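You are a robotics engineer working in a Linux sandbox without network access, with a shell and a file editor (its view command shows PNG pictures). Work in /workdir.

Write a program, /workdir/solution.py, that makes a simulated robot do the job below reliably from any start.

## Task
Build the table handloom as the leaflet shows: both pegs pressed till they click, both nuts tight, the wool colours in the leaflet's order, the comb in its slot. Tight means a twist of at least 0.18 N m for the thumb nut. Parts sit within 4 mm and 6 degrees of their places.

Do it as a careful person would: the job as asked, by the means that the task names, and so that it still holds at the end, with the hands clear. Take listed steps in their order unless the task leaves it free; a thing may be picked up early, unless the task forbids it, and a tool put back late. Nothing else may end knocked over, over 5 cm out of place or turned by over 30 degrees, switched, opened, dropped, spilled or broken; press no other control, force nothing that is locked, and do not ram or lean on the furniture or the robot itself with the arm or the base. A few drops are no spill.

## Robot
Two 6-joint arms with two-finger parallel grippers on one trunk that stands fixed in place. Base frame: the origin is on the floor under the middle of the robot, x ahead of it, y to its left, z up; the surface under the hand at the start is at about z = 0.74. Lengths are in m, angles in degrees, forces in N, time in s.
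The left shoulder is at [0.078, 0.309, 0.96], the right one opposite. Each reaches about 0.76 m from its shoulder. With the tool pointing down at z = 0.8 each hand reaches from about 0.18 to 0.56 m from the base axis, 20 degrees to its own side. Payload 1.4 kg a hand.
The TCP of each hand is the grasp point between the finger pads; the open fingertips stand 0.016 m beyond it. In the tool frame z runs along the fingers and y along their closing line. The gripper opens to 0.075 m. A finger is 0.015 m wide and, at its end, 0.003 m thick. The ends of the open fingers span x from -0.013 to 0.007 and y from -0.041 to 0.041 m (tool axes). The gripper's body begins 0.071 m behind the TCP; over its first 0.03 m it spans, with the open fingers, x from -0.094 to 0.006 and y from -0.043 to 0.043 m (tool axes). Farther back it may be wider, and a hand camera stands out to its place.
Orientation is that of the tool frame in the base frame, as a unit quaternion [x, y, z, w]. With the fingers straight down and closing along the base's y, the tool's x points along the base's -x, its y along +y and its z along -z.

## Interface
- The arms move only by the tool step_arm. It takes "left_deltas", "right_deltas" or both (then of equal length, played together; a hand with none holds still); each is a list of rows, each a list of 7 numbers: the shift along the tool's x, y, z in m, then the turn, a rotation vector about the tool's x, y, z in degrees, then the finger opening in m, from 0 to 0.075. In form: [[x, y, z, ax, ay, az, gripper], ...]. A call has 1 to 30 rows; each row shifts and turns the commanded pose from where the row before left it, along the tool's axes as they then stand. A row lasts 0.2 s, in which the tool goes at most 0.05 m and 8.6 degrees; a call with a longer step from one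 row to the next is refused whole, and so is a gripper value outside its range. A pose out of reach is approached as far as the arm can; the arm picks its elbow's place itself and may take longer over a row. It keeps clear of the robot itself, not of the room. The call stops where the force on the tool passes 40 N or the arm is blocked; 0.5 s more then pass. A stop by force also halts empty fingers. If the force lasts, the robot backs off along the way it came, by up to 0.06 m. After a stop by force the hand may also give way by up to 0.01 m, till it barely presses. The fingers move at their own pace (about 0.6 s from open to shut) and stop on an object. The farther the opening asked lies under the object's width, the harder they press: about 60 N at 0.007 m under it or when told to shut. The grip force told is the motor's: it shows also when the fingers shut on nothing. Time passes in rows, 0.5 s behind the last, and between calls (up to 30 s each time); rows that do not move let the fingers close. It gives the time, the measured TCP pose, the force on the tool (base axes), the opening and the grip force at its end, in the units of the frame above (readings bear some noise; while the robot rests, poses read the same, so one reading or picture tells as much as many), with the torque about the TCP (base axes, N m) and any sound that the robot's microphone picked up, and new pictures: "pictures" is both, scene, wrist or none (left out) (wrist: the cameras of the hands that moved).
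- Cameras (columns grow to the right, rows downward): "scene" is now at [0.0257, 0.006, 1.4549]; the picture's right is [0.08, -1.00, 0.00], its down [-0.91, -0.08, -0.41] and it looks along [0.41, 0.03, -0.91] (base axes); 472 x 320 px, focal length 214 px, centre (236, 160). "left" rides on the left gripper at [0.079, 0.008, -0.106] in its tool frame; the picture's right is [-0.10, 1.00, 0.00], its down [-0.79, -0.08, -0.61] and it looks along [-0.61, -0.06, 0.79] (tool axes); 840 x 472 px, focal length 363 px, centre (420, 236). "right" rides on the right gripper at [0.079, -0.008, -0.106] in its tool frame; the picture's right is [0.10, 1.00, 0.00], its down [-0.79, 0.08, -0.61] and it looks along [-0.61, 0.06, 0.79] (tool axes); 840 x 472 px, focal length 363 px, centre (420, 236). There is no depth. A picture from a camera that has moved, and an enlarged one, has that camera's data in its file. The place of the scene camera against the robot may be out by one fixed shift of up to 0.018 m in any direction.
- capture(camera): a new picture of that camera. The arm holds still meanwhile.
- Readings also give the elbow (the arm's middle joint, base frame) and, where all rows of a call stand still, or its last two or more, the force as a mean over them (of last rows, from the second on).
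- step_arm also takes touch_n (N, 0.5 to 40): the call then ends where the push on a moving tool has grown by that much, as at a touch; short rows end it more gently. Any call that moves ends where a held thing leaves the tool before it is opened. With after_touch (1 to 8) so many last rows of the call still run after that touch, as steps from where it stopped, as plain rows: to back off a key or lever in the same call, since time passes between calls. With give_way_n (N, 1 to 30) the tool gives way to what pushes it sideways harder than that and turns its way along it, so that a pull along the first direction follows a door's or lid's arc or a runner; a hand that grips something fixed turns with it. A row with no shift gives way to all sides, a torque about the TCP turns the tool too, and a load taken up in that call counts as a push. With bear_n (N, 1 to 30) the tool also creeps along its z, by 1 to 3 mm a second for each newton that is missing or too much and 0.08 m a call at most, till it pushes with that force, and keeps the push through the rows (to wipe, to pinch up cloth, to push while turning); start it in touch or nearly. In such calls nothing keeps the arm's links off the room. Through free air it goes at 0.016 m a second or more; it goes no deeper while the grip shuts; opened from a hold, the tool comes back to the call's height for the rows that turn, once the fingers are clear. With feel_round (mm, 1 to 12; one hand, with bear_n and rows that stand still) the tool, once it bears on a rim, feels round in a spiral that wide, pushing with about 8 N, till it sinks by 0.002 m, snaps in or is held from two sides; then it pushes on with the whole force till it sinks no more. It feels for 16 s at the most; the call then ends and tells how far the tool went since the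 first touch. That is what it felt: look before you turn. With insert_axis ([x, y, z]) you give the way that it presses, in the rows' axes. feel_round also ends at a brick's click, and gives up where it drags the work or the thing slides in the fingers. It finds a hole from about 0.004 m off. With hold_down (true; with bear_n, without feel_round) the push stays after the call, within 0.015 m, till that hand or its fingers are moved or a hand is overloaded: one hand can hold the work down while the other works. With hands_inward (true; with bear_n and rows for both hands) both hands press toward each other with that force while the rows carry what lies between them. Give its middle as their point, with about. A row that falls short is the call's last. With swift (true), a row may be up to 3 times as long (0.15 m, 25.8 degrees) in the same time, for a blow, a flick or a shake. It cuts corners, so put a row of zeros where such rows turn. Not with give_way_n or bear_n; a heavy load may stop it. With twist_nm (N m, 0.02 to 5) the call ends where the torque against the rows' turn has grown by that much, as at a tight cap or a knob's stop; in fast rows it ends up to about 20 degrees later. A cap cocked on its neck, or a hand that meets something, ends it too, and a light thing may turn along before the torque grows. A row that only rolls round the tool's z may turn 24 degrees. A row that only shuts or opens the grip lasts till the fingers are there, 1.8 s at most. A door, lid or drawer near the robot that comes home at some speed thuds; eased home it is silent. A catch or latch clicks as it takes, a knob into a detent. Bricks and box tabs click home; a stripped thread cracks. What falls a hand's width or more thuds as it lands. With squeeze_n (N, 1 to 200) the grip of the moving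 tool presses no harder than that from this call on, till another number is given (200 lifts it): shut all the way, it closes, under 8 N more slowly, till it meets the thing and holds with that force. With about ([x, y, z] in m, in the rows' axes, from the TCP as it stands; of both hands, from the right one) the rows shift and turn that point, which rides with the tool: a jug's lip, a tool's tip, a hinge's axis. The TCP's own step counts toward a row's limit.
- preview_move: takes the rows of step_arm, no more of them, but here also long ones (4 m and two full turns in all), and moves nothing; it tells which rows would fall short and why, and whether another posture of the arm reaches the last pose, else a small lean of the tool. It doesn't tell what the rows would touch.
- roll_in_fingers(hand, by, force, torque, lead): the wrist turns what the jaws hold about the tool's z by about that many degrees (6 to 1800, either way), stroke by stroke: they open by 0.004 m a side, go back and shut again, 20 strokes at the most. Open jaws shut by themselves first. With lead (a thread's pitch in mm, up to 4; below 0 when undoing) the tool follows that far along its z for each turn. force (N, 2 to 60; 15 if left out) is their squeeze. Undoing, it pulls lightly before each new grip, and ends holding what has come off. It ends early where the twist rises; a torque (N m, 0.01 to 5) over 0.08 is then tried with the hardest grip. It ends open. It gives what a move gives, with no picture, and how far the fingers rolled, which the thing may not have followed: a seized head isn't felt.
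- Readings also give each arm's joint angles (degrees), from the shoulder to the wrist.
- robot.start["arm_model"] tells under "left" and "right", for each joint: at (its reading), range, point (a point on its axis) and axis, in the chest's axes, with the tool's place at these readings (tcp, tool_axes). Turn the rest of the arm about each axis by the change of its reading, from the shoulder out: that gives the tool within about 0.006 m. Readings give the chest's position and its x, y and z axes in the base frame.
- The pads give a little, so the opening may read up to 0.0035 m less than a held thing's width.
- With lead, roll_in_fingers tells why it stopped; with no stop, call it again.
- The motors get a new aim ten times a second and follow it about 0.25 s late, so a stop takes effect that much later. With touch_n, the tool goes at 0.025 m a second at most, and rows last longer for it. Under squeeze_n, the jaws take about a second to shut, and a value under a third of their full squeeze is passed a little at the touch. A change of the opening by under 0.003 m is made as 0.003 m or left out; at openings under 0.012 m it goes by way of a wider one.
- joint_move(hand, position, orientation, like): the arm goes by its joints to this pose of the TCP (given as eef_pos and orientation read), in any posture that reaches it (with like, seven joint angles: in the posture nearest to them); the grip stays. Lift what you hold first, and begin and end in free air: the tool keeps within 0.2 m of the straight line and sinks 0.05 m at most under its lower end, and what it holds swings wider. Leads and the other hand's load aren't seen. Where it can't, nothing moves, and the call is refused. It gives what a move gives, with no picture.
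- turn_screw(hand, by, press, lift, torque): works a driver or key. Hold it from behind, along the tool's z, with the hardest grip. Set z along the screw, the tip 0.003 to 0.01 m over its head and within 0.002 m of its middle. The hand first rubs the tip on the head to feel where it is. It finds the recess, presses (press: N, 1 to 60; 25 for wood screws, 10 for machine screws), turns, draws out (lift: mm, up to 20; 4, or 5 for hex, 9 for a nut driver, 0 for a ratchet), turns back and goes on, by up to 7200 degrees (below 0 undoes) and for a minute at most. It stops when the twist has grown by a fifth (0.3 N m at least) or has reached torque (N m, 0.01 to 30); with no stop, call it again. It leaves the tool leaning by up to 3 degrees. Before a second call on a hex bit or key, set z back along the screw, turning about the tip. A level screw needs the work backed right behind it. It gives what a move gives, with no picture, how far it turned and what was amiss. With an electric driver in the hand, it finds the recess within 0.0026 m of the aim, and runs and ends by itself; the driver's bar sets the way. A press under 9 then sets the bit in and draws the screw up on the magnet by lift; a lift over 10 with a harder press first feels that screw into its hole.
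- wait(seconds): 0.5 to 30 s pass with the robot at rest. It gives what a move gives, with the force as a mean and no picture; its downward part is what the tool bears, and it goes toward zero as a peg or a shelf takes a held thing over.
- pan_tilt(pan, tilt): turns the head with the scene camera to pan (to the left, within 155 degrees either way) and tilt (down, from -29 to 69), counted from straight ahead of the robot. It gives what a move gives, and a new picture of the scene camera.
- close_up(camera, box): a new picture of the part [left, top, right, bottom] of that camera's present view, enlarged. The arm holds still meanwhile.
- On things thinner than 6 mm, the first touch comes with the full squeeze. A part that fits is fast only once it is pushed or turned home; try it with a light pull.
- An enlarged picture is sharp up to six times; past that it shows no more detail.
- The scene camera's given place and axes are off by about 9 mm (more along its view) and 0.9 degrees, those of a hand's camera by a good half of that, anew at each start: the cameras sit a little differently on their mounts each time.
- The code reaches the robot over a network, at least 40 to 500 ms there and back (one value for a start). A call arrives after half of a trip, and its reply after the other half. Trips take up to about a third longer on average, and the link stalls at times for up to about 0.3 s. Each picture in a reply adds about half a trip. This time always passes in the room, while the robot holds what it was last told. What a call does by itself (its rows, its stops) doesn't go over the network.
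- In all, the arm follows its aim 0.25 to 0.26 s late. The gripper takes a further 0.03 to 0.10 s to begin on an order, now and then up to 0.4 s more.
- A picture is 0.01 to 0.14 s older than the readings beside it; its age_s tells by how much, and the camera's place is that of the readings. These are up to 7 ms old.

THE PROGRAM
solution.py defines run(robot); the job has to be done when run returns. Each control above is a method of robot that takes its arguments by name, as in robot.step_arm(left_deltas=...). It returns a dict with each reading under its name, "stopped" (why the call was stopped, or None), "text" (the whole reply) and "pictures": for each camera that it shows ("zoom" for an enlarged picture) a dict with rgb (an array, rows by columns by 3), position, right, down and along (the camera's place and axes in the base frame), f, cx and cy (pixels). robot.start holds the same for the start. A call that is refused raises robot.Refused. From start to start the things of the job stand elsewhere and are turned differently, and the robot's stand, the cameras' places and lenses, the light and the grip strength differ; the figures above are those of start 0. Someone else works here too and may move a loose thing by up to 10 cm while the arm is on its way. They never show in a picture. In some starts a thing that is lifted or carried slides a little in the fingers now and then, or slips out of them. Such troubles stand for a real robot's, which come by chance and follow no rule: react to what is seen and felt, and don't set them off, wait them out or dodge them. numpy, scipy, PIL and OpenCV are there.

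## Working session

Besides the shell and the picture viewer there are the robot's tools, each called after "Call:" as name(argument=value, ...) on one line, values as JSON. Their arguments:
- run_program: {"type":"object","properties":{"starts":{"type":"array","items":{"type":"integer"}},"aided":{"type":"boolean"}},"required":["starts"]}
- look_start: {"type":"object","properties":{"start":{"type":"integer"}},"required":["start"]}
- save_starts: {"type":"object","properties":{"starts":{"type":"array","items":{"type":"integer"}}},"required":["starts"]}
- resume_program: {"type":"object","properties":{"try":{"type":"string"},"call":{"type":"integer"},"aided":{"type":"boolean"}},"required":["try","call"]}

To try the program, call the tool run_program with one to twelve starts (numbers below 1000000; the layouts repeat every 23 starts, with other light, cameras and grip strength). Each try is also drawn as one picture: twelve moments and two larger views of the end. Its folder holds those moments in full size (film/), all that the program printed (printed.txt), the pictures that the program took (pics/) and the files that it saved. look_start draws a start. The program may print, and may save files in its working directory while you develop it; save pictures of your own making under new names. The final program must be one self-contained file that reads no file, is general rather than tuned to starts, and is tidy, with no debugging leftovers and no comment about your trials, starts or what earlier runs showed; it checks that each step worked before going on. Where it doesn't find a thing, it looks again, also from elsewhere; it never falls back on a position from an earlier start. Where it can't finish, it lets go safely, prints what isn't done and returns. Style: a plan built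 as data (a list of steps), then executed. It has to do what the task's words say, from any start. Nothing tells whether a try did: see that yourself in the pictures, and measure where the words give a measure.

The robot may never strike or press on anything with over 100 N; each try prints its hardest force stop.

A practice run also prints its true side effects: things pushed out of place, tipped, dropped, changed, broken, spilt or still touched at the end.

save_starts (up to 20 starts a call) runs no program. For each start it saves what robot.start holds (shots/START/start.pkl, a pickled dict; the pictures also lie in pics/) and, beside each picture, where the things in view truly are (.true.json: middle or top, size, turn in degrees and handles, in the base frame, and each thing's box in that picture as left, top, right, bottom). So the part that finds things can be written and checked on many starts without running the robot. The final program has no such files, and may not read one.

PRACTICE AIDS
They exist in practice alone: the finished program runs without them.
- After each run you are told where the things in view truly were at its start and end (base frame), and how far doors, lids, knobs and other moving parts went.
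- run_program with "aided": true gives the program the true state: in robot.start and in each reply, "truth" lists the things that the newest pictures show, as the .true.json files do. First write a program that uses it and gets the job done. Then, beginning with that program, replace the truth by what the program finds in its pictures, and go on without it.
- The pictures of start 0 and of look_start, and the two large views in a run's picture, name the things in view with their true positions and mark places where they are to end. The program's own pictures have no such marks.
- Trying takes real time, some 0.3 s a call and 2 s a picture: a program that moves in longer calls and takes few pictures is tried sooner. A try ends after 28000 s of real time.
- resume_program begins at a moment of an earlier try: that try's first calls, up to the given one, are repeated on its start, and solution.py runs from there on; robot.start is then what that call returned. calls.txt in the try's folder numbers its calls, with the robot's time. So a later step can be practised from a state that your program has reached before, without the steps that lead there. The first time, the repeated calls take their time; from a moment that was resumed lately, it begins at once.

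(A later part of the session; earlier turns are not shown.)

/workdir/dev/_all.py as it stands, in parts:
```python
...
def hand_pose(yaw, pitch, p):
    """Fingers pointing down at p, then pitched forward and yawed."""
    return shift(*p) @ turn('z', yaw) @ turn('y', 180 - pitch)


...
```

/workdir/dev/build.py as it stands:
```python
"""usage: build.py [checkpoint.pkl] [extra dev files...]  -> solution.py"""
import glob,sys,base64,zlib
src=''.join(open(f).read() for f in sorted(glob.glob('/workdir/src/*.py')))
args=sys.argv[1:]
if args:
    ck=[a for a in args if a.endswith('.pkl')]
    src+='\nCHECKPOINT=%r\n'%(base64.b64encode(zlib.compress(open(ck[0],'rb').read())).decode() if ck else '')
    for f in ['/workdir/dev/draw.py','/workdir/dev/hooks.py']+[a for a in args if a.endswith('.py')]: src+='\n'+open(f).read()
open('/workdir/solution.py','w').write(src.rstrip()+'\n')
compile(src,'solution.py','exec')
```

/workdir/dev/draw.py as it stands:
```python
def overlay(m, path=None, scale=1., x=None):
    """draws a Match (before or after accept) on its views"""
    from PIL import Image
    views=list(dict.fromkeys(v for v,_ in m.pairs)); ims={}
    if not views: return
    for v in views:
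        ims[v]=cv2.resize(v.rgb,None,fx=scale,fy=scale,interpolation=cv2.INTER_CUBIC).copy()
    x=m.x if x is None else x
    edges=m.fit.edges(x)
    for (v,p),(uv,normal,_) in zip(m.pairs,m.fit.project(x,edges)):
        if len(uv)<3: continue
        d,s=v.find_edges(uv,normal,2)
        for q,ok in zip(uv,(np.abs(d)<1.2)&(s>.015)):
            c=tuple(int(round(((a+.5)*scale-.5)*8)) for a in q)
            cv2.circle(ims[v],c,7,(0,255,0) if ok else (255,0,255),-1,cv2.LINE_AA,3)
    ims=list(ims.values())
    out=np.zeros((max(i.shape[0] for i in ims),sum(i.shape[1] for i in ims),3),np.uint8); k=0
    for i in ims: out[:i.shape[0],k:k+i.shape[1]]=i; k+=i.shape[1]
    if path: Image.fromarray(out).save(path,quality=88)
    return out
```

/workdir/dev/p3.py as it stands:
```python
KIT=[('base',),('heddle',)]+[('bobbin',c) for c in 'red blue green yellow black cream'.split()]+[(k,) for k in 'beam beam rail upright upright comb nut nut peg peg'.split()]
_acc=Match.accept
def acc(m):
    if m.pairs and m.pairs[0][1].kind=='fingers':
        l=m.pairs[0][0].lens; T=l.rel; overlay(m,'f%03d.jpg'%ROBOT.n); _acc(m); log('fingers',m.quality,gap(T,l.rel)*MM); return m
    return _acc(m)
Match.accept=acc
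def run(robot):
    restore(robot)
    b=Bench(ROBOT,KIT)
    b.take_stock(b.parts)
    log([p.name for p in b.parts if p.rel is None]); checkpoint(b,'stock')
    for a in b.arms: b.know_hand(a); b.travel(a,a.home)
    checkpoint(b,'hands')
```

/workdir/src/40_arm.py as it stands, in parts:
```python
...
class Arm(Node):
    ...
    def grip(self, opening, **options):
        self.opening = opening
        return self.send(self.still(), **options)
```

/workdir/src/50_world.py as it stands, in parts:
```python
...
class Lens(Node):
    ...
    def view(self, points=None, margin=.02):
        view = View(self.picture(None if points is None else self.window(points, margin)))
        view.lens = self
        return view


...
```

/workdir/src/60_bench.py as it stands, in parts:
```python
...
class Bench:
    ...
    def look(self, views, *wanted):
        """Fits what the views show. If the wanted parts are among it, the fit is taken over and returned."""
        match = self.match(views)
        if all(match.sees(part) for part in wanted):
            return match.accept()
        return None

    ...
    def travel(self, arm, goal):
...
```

View /workdir/v/a.png

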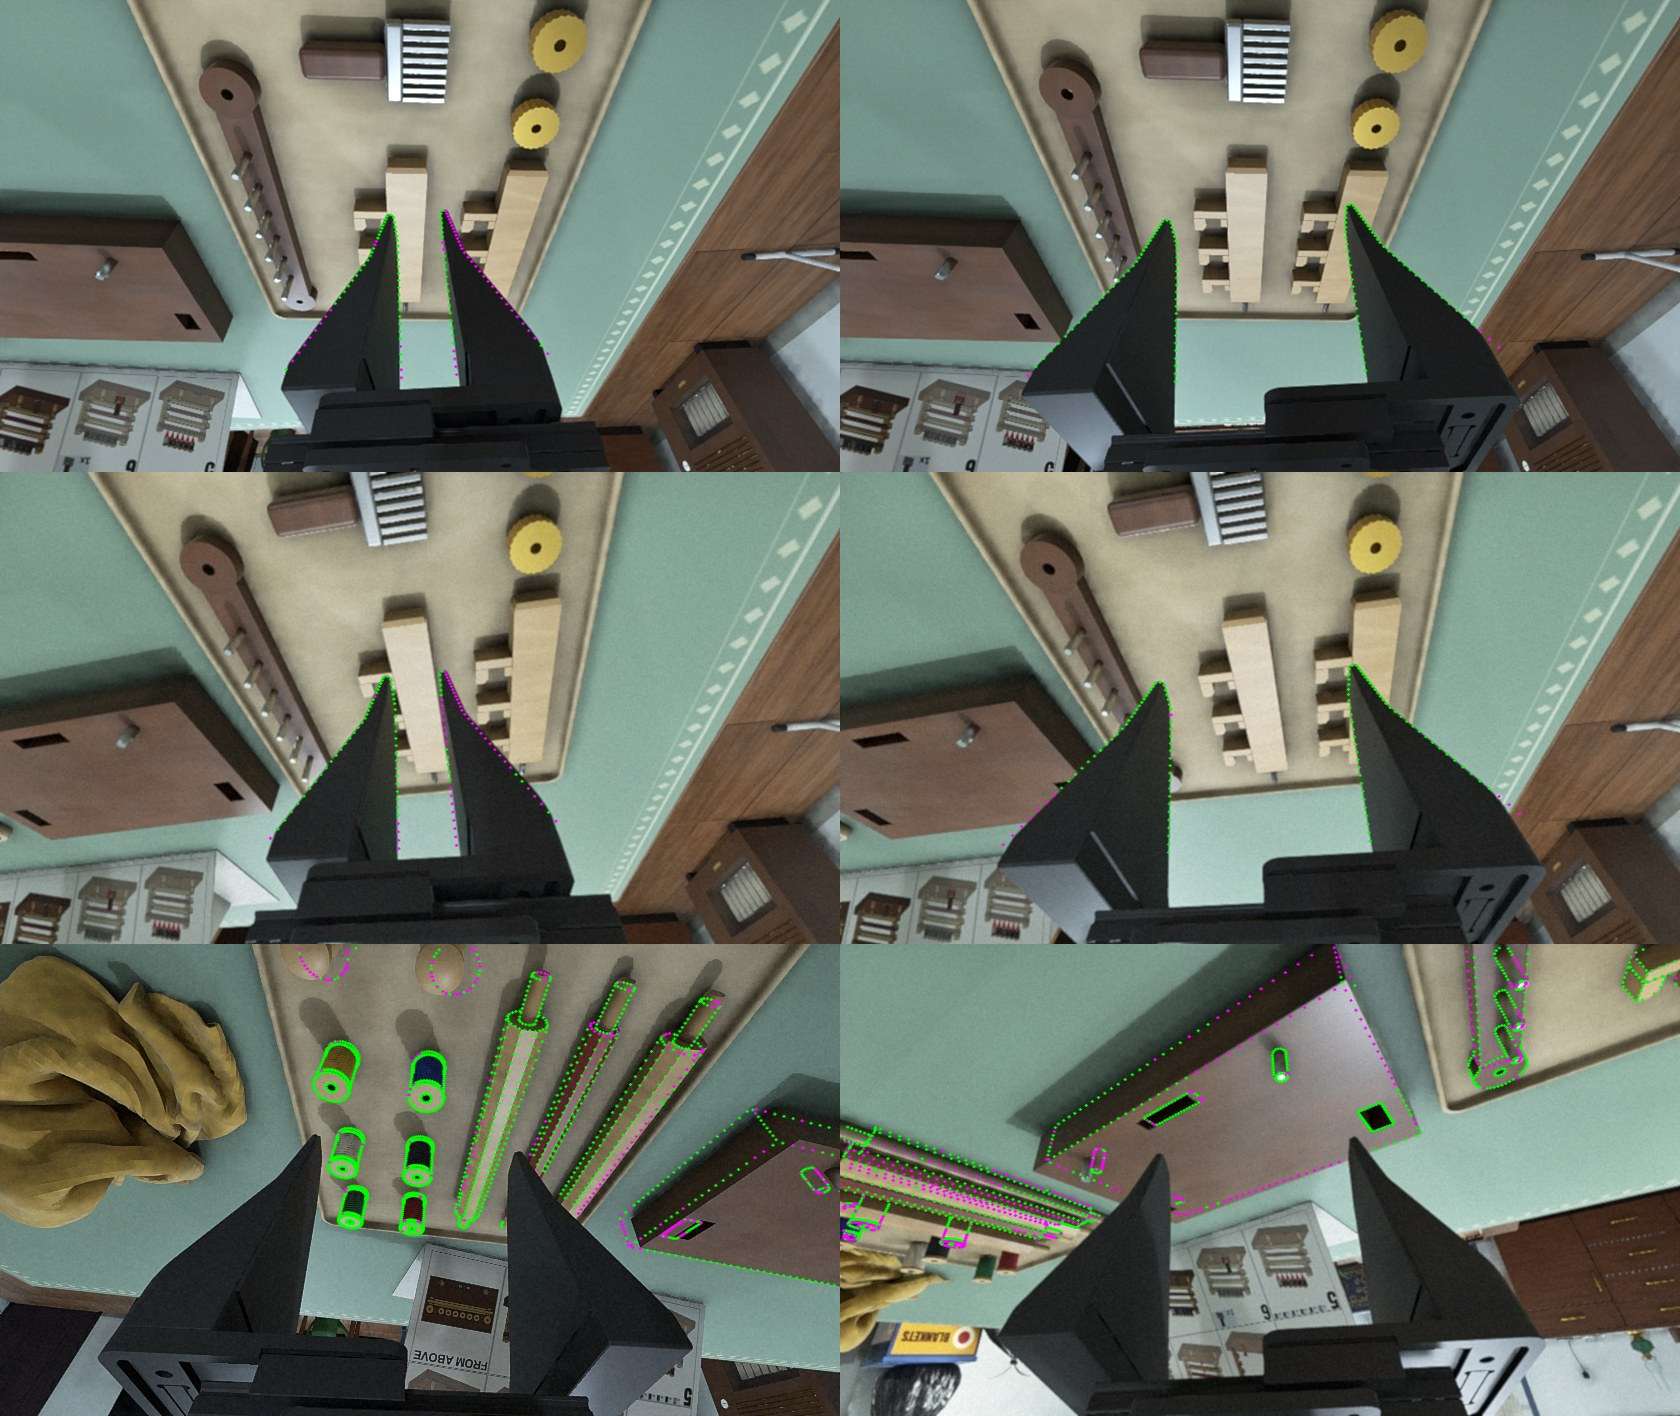

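```bash
cd /workdir; sed -i 's/        return self.send(self.still(), \*\*options)/        return self.send(self.still(3), **options)/' src/40_arm.py
cat >> dev/p3.py <<'E'
    for a,kinds in zip(b.arms,(('nut','upright','comb','rail'),('peg','bobbin','beam','heddle'))):
        for k in kinds:
            p=[p for p in b.known if p.kind==k][0]
            x,y,z=p.middle
            b.travel(a,hand_pose(0,0,(x,y,z+.06)) if x<.45 else hand_pose(0,30,(x-.03,y,z+.055)))
            b.look([a.lens.view()],p)
        b.travel(a,a.home)
SAVE_VIEWS=True
E
python dev/build.py dev/p3.py
```

```text
(no output)
```

Call:
run_program(starts=[4,8,9], aided=true)

```text
start 4: the program ran to its end; ended at 120 s after 46 calls; force stops 0; side effects: none; picture: runs/012_start4/film.png
truly, at the start (base frame, m): loom base middle [0.582, 0.041, 0.767], turned -84.0 degrees; warp beam middle [0.483, -0.166, 0.757], turned 2.0 degrees; red heddle rod middle [0.484, -0.212, 0.754], turned 2.0 degrees; warp beam middle [0.486, -0.259, 0.757], turned 2.0 degrees; loom upright middle [0.549, 0.469, 0.754], turned -99.0 degrees; loom upright middle [0.529, 0.383, 0.754], turned -99.0 degrees; bobbin rail middle [0.473, 0.297, 0.766], turned -13.0 degrees; red wool bobbin middle [0.593, -0.308, 0.764], turned -88.0 degrees; blue wool bobbin middle [0.434, -0.315, 0.764], turned -88.0 degrees; cream wool bobbin middle [0.516, -0.372, 0.764], turned -88.0 degrees; green wool bobbin middle [0.596, -0.369, 0.764], turned -88.0 degrees; yellow wool bobbin middle [0.436, -0.375, 0.764], turned -88.0 degrees; black wool bobbin middle [0.513, -0.311, 0.764], turned -88.0 degrees; small beating comb middle [0.366, 0.415, 0.755], turned 167.0 degrees; warping peg middle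 [0.354, -0.318, 0.77], turned -88.0 degrees; thumb nut middle [0.374, 0.518, 0.755], turned -103.0 degrees
truly, at the end (base frame, m): loom base middle [0.582, 0.041, 0.767], turned -84.0 degrees; warp beam middle [0.483, -0.166, 0.757], turned 2.0 degrees; red heddle rod middle [0.484, -0.212, 0.754], turned 2.0 degrees; warp beam middle [0.432, -0.248, 0.757], turned 3.0 degrees; loom upright middle [0.549, 0.469, 0.754], turned -99.0 degrees; loom upright middle [0.529, 0.383, 0.754], turned -99.0 degrees; bobbin rail middle [0.473, 0.297, 0.766], turned -13.0 degrees; red wool bobbin middle [0.593, -0.308, 0.764], turned -88.0 degrees; blue wool bobbin middle [0.433, -0.315, 0.764], turned -88.0 degrees; cream wool bobbin middle [0.516, -0.372, 0.764], turned -88.0 degrees; green wool bobbin middle [0.596, -0.369, 0.764], turned -88.0 degrees; yellow wool bobbin middle [0.436, -0.375, 0.764], turned -88.0 degrees; black wool bobbin middle [0.513, -0.311, 0.764], turned -88.0 degrees; small beating comb middle [0.366, 0.415, 0.755], turned 167.0 degrees; warping peg middle [0.353, -0.318, 0.77], turned -88.0 degrees; thumb nut middle [0.374, 0.518, 0.755], turned -103.0 degrees

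start 8: the program ran to its end; ended at 126 s after 47 calls; force stops 0; side effects: none; picture: runs/012_start8/film.png
truly, at the start (base frame, m): loom base middle [0.563, 0.118, 0.767], turned -74.0 degrees; warp beam middle [0.481, -0.114, 0.757], turned 11.0 degrees; red heddle rod middle [0.49, -0.16, 0.754], turned 11.0 degrees; warp beam middle [0.499, -0.206, 0.757], turned 11.0 degrees; loom upright middle [0.528, 0.532, 0.754], turned -82.0 degrees; loom upright middle [0.534, 0.443, 0.754], turned -82.0 degrees; bobbin rail middle [0.506, 0.345, 0.766], turned 4.0 degrees; red wool bobbin middle [0.612, -0.239, 0.764], turned -79.0 degrees; blue wool bobbin middle [0.455, -0.269, 0.764], turned -79.0 degrees; cream wool bobbin middle [0.545, -0.313, 0.764], turned -79.0 degrees; green wool bobbin middle [0.623, -0.298, 0.764], turned -79.0 degrees; yellow wool bobbin middle [0.466, -0.328, 0.764], turned -79.0 degrees; black wool bobbin middle [0.533, -0.254, 0.764], turned -79.0 degrees; small beating comb middle [0.369, 0.425, 0.755], turned -176.0 degrees; warping peg middle [0.376, -0.284, 0.77], turned -79.0 degrees; thumb nut middle [0.347, 0.527, 0.755], turned -86.0 degrees
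truly, at the end (base frame, m): loom base middle [0.563, 0.118, 0.767], turned -74.0 degrees; warp beam middle [0.481, -0.114, 0.757], turned 11.0 degrees; red heddle rod middle [0.49, -0.16, 0.754], turned 11.0 degrees; warp beam middle [0.499, -0.206, 0.757], turned 11.0 degrees; loom upright middle [0.528, 0.532, 0.754], turned -82.0 degrees; loom upright middle [0.534, 0.443, 0.754], turned -82.0 degrees; bobbin rail middle [0.506, 0.345, 0.766], turned 4.0 degrees; red wool bobbin middle [0.612, -0.239, 0.764], turned -79.0 degrees; blue wool bobbin middle [0.455, -0.269, 0.764], turned -79.0 degrees; cream wool bobbin middle [0.545, -0.313, 0.764], turned -79.0 degrees; green wool bobbin middle [0.623, -0.298, 0.764], turned -79.0 degrees; yellow wool bobbin middle [0.466, -0.328, 0.764], turned -79.0 degrees; black wool bobbin middle [0.533, -0.254, 0.764], turned -79.0 degrees; small beating comb middle [0.369, 0.425, 0.755], turned -176.0 degrees; warping peg middle [0.376, -0.284, 0.77], turned -79.0 degrees; thumb nut middle [0.347, 0.527, 0.755], turned -86.0 degrees

start 9: the program ran to its end; ended at 125 s after 46 calls; force stops 0; side effects: none; picture: runs/012_start9/film.png
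truly, at the start (base frame, m): loom base middle [0.542, 0.082, 0.767], turned -87.0 degrees; warp beam middle [0.49, -0.174, 0.757], turned 0.0 degrees; red heddle rod middle [0.49, -0.22, 0.754], turned 0.0 degrees; warp beam middle [0.491, -0.267, 0.757], turned 0.0 degrees; loom upright middle [0.521, 0.462, 0.754], turned -86.0 degrees; loom upright middle [0.521, 0.374, 0.754], turned -86.0 degrees; bobbin rail middle [0.485, 0.277, 0.766], turned 0.0 degrees; red wool bobbin middle [0.596, -0.32, 0.764], turned -90.0 degrees; blue wool bobbin middle [0.436, -0.321, 0.764], turned -90.0 degrees; cream wool bobbin middle [0.516, -0.381, 0.764], turned -90.0 degrees; yellow wool bobbin middle [0.436, -0.381, 0.764], turned -90.0 degrees; black wool bobbin middle [0.516, -0.321, 0.764], turned -90.0 degrees; small beating comb middle [0.355, 0.368, 0.755], turned 180.0 degrees; warping peg middle [0.356, -0.321, 0.77], turned -90.0 degrees; thumb nut middle [0.34, 0.471, 0.755], turned -90.0 degrees; warping peg middle [0.356, -0.382, 0.77], turned -90.0 degrees
truly, at the end (base frame, m): loom base middle [0.542, 0.082, 0.767], turned -87.0 degrees; warp beam middle [0.49, -0.174, 0.757], turned 0.0 degrees; red heddle rod middle [0.49, -0.22, 0.754], turned 0.0 degrees; warp beam middle [0.491, -0.267, 0.757], turned 0.0 degrees; loom upright middle [0.521, 0.462, 0.754], turned -86.0 degrees; loom upright middle [0.521, 0.374, 0.754], turned -86.0 degrees; bobbin rail middle [0.485, 0.277, 0.766], turned 0.0 degrees; red wool bobbin middle [0.596, -0.32, 0.764], turned -90.0 degrees; blue wool bobbin middle [0.436, -0.321, 0.764], turned -90.0 degrees; cream wool bobbin middle [0.516, -0.381, 0.764], turned -90.0 degrees; green wool bobbin middle [0.596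, -0.381, 0.764], turned -90.0 degrees; yellow wool bobbin middle [0.436, -0.381, 0.764], turned -90.0 degrees; black wool bobbin middle [0.516, -0.321, 0.764], turned -90.0 degrees; small beating comb middle [0.355, 0.368, 0.755], turned 180.0 degrees; warping peg middle [0.356, -0.321, 0.77], turned -90.0 degrees; thumb nut middle [0.34, 0.471, 0.755], turned -90.0 degrees
```

```bash
cd /workdir; cat runs/012*/log.txt | grep -v checkpoint | cut -c1-190
```

```text
[9] []
[14] fingers [(114, 0.4298245614035088), (114, 0.9736842105263158)] [ 1.7  0.   0.4 -0.5  0.   0.1]
[14] look 014 ['left'] OK | l:base=204/0.88 l:rail=409/0.93 l:upright=394/0.88 l:upright=331/0.97 l:comb=108/0.74 l:nut=78/0.99 l:nut=85/1.00
[14]       left[10.1 -3.7  1.4 -0.7  0.   3.1] base[-0.3  0.6 -0.3 -0.   0.  -0.2]
[16] look 016 ['left'] OK | l:base=341/0.90 l:heddle=113/0.99 l:blue=98/0.88 l:yellow=38/0.92 l:black=130/0.67 l:cream=155/0.83 l:beam=153/0.88 l:beam=205/0.86 l:rail=132/0.92
[16]       left[-2.  -1.6  0.4  0.2  0.   0.3] base[ 0.2 -0.2  0.1  0.1  0.   0.2]
[23] fingers [(114, 0.6929824561403509), (114, 0.9649122807017544)] [ 3.9 -1.1  3.9 -0.2  0.1 -0.3]
[23] look 023 ['right'] OK | r:base=217/0.81 r:heddle=165/0.90 r:red=190/0.82 r:blue=186/0.91 r:green=189/0.85 r:yellow=184/0.92 r:black=187/0.87 r:cream=155/0.91 r:beam=252/0.90 r:beam=179/
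[23]       right[ 9.4 -9.   1.  -0.5  1.   0.4] base[-0.1 -0.7 -0.1  0.1 -0.   0.2]
[25] look 025 ['right'] OK | r:base=344/0.90 r:heddle=59/0.88 r:beam=92/0.98 r:rail=392/0.93 r:upright=321/0.88 r:upright=331/0.88
[25]       right[ 1.3 -1.5 -1.9 -0.7 -0.  -0.1] base[ 0.1  0.1  0.1  0.  -0.  -0.1]
[29] look 029 ['left'] OK | l:base=96/0.91 l:rail=373/0.89 l:upright=218/0.92 l:upright=31/0.94 l:comb=204/0.65 l:nut=83/0.98 l:nut=84/0.93
[29]       left[ 2.5  1.  -2.1 -0.8  0.1 -0.2] base[ 0.  -0.7 -0.  -0.   0.   0. ] nut[-0.2 -0.   0.4  0.   0.  -0. ]
[31] look 031 ['left'] OK | l:base=23/0.96 l:rail=143/0.84 l:upright=283/0.93 l:upright=261/0.93
[31]       left[-1.1  0.2 -0.2 -0.1  0.   0.1] base[-0.1 -0.1 -0.2 -0.   0.   0.2] upright[ 0.4  0.3  0.1 -0.  -0.  -0. ]
[33] look 033 ['left'] OK | l:base=93/0.83 l:rail=167/0.91 l:upright=149/0.87 l:upright=227/0.95 l:comb=201/0.60 l:nut=85/0.99 l:nut=74/0.95
[33]       left[ 1.  -2.1  0.4  0.3 -0.3  0. ] base[-0.8  1.6 -0.4 -0.1 -0.  -0.6] comb[-0.8 -0.   0.3 -0.  -0.   0.8]
[35] look 035 ['left'] OK | l:base=243/0.90 l:rail=332/0.93 l:upright=352/0.91 l:upright=301/0.91
[35]       left[-0.9  0.7 -0.1  0.  -0.2  0.2] base[-0.1  0.5  0.3  0.   0.   0.2] rail[ 0.1 -0.3  0.   0.   0.  -0.1]
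[38] look 038 ['right'] OK | r:base=126/0.81 r:heddle=90/0.87 r:red=55/0.65 r:blue=186/0.95 r:green=53/0.83 r:yellow=66/0.95 r:black=187/0.91 r:cream=165/0.96 r:beam=188/0.96 r:beam=111/0.88
[38]       right[ 2.  -0.5 -0.1  0.3 -0.   0.1] base[ 0.6 -0.8  0.1  0.  -0.   0.5] peg[-0.1  0.   0.  -0.   0.  -0. ]
[40] look 040 ['right'] OK | r:base=85/0.86 r:heddle=82/0.99 r:red=186/0.89 r:green=183/0.91 r:black=105/0.85 r:cream=82/0.91 r:beam=94/0.98 r:beam=66/0.85
[40]       right[ 0.2  0.9 -1.   0.2  0.1 -0.1] base[ 0.1 -0.2 -0.4  0.1  0.   0.5] red[-0.4  0.5 -0.2 -0.  -0.  -0. ]
[42] look 042 ['right'] OK | r:base=189/0.83 r:heddle=173/0.95 r:red=139/0.96 r:blue=185/0.84 r:green=122/0.92 r:yellow=188/0.86 r:black=130/0.92 r:cream=190/0.86 r:beam=136/0.98 r:beam=104/
[42]       right[-0.3 -0.3 -0.8 -0.2 -0.  -0.1] base[-0.5 -0.8  0.2  0.   0.  -0.5] beam[-0.3  0.4 -0.  -0.   0.  -0.1]
[44] look 044 ['right'] OK | r:base=193/0.88 r:heddle=138/0.98 r:red=59/0.92 r:blue=187/0.86 r:green=146/0.96 r:yellow=26/0.65 r:black=188/0.96 r:cream=189/0.87 r:beam=147/0.99 r:beam=161/0.
[44]       right[ 0.9  0.   0.3  0.  -0.  -0. ] base[-0.1 -0.7  0.3 -0.   0.  -0.1] heddle[ 0.   0.1  0.1 -0.   0.  -0. ]
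[10] []
[15] fingers [(114, 0.6578947368421053), (114, 0.956140350877193)] [-7.7 -3.1  3.2 -0.1  0.1  0.6]
[15] look 015 ['left'] OK | l:base=251/0.90 l:rail=288/0.97 l:upright=328/0.66 l:upright=305/0.99 l:comb=103/0.68 l:nut=83/0.96
[15]       left[17.3  1.8  2.1  1.9 -1.3 -3.3] base[-0.2 -0.1 -0.2  0.  -0.  -0.2]
[17] look 017 ['left'] OK | l:base=351/0.93 l:heddle=98/0.99 l:blue=116/0.93 l:yellow=103/0.79 l:black=116/0.90 l:beam=139/0.82 l:beam=156/0.96 l:rail=198/0.97
[17]       left[ 1.3  0.3  0.8  0.7 -0.   0.4] base[ 0.4 -0.4  0.1  0.1 -0.   0.2]
[24] fingers [(114, 0.6228070175438597), (114, 0.9649122807017544)] [-4.  -4.3  0.6 -0.1 -0.1 -0.4]
[24] look 024 ['right'] OK | r:base=167/0.62 r:heddle=147/0.84 r:red=190/0.91 r:blue=186/0.95 r:green=190/0.93 r:yellow=168/0.77 r:black=187/0.94 r:cream=169/0.88 r:beam=213/0.93 r:beam=186/
[24]       right[13.8 -3.6  0.7 -0.3 -1.2  0.2] base[ 0.5 -0.   0.3  0.   0.  -1.7]
[26] look 026 ['right'] OK | r:base=298/0.89 r:heddle=45/0.98 r:beam=66/1.00 r:rail=361/0.91 r:upright=307/0.79 r:upright=336/0.90
[26]       right[ 2.  -1.1 -3.2 -1.   0.3  0.3] base[-0.6 -0.4 -0.2 -0.  -0.   1.5]
[30] look 030 ['left'] OK | l:base=85/0.82 l:rail=246/0.93 l:upright=234/0.66 l:upright=45/1.00 l:comb=195/0.65 l:nut=83/0.99 l:nut=51/0.98
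[30]       left[ 0.7 -0.  -2.7 -0.4 -0.1 -0.5] base[ 0.3  0.1 -0.1  0.   0.  -0.1] nut[ 0.4  0.1  0.2 -0.  -0.   0. ]
[32] look 032 ['left'] OK | l:base=26/0.92 l:rail=247/0.89 l:upright=255/0.68 l:upright=268/0.98
[32]       left[-0.7 -1.  -0.7  0.1  0.1 -0.1] base[ 0.1  0.2  0.1  0.  -0.   0.4] upright[ 0.1  0.   0.1 -0.   0.1 -0. ]
[34] look 034 ['left'] OK | l:base=165/0.87 l:rail=124/0.91 l:upright=52/0.63 l:upright=206/0.95 l:comb=197/0.57 l:nut=84/0.99 l:nut=84/0.99
[34]       left[-0.3  0.4  0.9  0.  -0.3  0.1] base[-0.2  0.4 -0.3 -0.   0.  -0.2] comb[-1.   0.  -0.1 -0.  -0.   0.9]
[36] look 036 ['left'] OK | l:base=228/0.91 l:rail=318/0.96 l:upright=269/0.70 l:upright=298/0.95
[36]       left[-0.   0.6 -0.   0.   0.1 -0.1] base[-0.3  0.6  0.1  0.  -0.  -0.2] rail[ 0.5 -0.  -0.1 -0.   0.1 -0.2]
[39] look 039 ['right'] OK | r:base=88/0.84 r:heddle=91/0.93 r:blue=187/0.97 r:yellow=130/0.88 r:black=114/0.98 r:cream=84/0.92 r:beam=129/0.92 r:beam=117/0.92 r:peg=82/0.98 r:peg=75/0.52
[39]       right[ 0.6  0.1  0.4  0.3 -0.2 -0. ] base[-0.1 -0.9 -0.3  0.  -0.   0.6] peg[-0.2  0.  -0.   0.  -0.   0. ]
[41] look 041 ['right'] OK | r:base=25/1.00 r:heddle=65/0.91 r:red=186/0.87 r:green=159/0.89 r:black=45/1.00 r:cream=70/0.89 r:beam=80/0.99 r:beam=51/0.98
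[41]       right[-0.2 -1.1 -1.6  0.   0.1 -0. ] base[0.6 0.3 0.1 0.  0.  0.3] red[-0.7  0.6 -0.2 -0.  -0.   0. ]
[43] look 043 ['right'] OK | r:base=178/0.92 r:heddle=144/0.93 r:red=192/0.97 r:blue=185/0.86 r:yellow=188/0.87 r:black=123/0.92 r:cream=188/0.87 r:beam=129/0.98 r:beam=94/0.83
[43]       right[ 0.3 -0.1  0.4 -0.1  0.1 -0. ] base[-0.5 -0.7 -0.1  0.  -0.  -0.4] beam[-0.7  0.2  0.2 -0.   0.  -0.1]
[45] look 045 ['right'] OK | r:base=142/0.87 r:heddle=131/0.98 r:blue=187/0.88 r:green=93/0.98 r:yellow=88/0.75 r:black=188/0.95 r:cream=191/0.86 r:beam=143/0.99 r:beam=124/0.97
[45]       right[ 0.5  0.   0.7 -0.1  0.   0.1] base[ 0.1 -0.4  0.3 -0.   0.  -0.1] heddle[-0.2  0.1  0.1  0.   0.  -0.1]
[9] []
[14] fingers [(114, 0.5526315789473685), (114, 0.9210526315789473)] [ 4.7  1.1 -2.3  0.1  0.1  0.3]
[14] look 014 ['left'] OK | l:base=245/0.86 l:rail=286/0.96 l:upright=293/0.71 l:upright=318/0.93 l:comb=124/0.72 l:nut=83/0.99
[14]       left[ 0.  -3.5 -1.8  0.4  4.9 -2. ] base[-0.5  0.5 -0.3 -0.   0.  -0.4]
[16] look 016 ['left'] OK | l:base=324/0.90 l:heddle=108/0.68 l:blue=64/0.81 l:black=117/0.68 l:beam=147/0.76 l:beam=193/0.81 l:rail=233/0.93 l:upright=53/0.94
[16]       left[ 3.7  5.1 -2.6  1.7  0.2  0.2] base[ 0.7 -0.5  0.1  0.   0.   0.2]
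[23] fingers [(114, 0.7017543859649122), (114, 0.9649122807017544)] [ 2.1  6.6  0.7  0.1 -0.  -0.5]
[23] look 023 ['right'] OK | r:base=191/0.82 r:heddle=160/0.88 r:red=191/0.87 r:blue=185/0.95 r:green=189/0.90 r:yellow=185/0.95 r:black=189/0.92 r:cream=171/0.94 r:beam=245/0.87 r:beam=211/
[23]       right[ 9.2 -1.9  3.4 -0.5 -1.7 -1.2] base[ 0.2  0.   0.2 -0.   0.  -0. ]
[25] look 025 ['right'] OK | r:base=321/0.89 r:beam=57/1.00 r:rail=440/0.90 r:upright=341/0.69 r:upright=372/0.90
[25]       right[-4.2 -0.7 -3.6 -0.5 -0.3 -0.2] base[ 0.3 -0.6 -0.2 -0.1  0.   0.1]
[29] look 029 ['left'] OK | l:base=105/0.86 l:rail=204/0.90 l:upright=176/0.57 l:upright=36/0.97 l:comb=179/0.63 l:nut=83/0.99 l:nut=85/0.93
[29]       left[ 3.7 -2.9 -1.7 -0.8 -0.3 -0.3] base[-0.5  0.9 -0.2 -0.1 -0.  -0. ] nut[ 1.1 -0.4  0.5 -0.   0.  -0. ]
[31] look 031 ['left'] OK | l:base=78/0.94 l:rail=244/0.86 l:upright=254/0.66 l:upright=286/0.94
[31]       left[-0.7  0.9 -1.6 -0.1  0.   0.2] base[-0.1 -0.9 -0.1 -0.  -0.  -0.2] upright[-0.   0.1  0.5  0.   0.   0.3]
[33] look 033 ['left'] OK | l:base=183/0.87 l:rail=111/0.89 l:upright=51/0.65 l:upright=193/0.91 l:comb=197/0.62 l:nut=84/0.98 l:nut=85/0.98
[33]       left[ 1.1 -0.1  0.9 -0.  -0.1  0.1] base[-0.   0.4 -0.1  0.  -0.  -0.1] comb[-1.   0.2  0.1  0.  -0.   0.7]
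[35] look 035 ['left'] OK | l:base=249/0.91 l:rail=320/0.93 l:upright=319/0.67 l:upright=337/0.92
[35]       left[ 0.9  0.2 -1.2  0.3 -0.1 -0.1] base[-0.5  0.6  0.2 -0.   0.  -0.2] rail[ 0.6  0.2  0.1 -0.   0.  -0. ]
[38] look 038 ['right'] OK | r:base=157/0.86 r:heddle=83/0.93 r:blue=188/0.96 r:yellow=76/0.89 r:black=182/0.92 r:cream=169/0.95 r:beam=164/0.95 r:beam=110/0.86 r:peg=83/0.96 r:peg=86/0.97
[38]       right[ 1.  -0.   0.2  0.1 -0.4  0. ] base[ 0.3 -1.3 -0.   0.  -0.   0.5] peg[ 0.1  0.  -0.2  0.   0.  -0. ]
[40] look 040 ['right'] OK | r:heddle=80/0.99 r:red=189/0.89 r:green=179/0.92 r:black=87/0.89 r:cream=62/0.85 r:beam=90/1.00 r:beam=71/0.83
[40]       right[-0.1  2.6 -2.5  0.3  0.1 -0.2] base[0. 0. 0. 0. 0. 0.] red[-0.3  0.4 -0.2 -0.  -0.  -0. ]
[42] look 042 ['right'] OK | r:base=118/0.86 r:heddle=170/0.95 r:red=160/0.93 r:blue=186/0.83 r:green=60/0.95 r:yellow=167/0.84 r:black=128/0.90 r:cream=190/0.86 r:beam=135/0.99 r:beam=113/1
[42]       right[-1.8  0.5  0.3  0.   0.   0. ] base[ 0.1 -0.6 -0.2  0.1 -0.   0.5] beam[-0.5  0.2  0.1 -0.   0.  -0. ]
[44] look 044 ['right'] OK | r:base=165/0.89 r:heddle=136/0.99 r:red=41/0.90 r:blue=160/0.91 r:green=149/0.97 r:black=189/0.94 r:cream=190/0.87 r:beam=154/0.99 r:beam=162/0.99
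[44]       right[ 0.5 -1.1  0.5 -0.1 -0.1 -0.2] base[-0.1 -0.2  0.2  0.   0.  -0.1] heddle[ 0.1  0.2  0.  -0.  -0.  -0. ]
```

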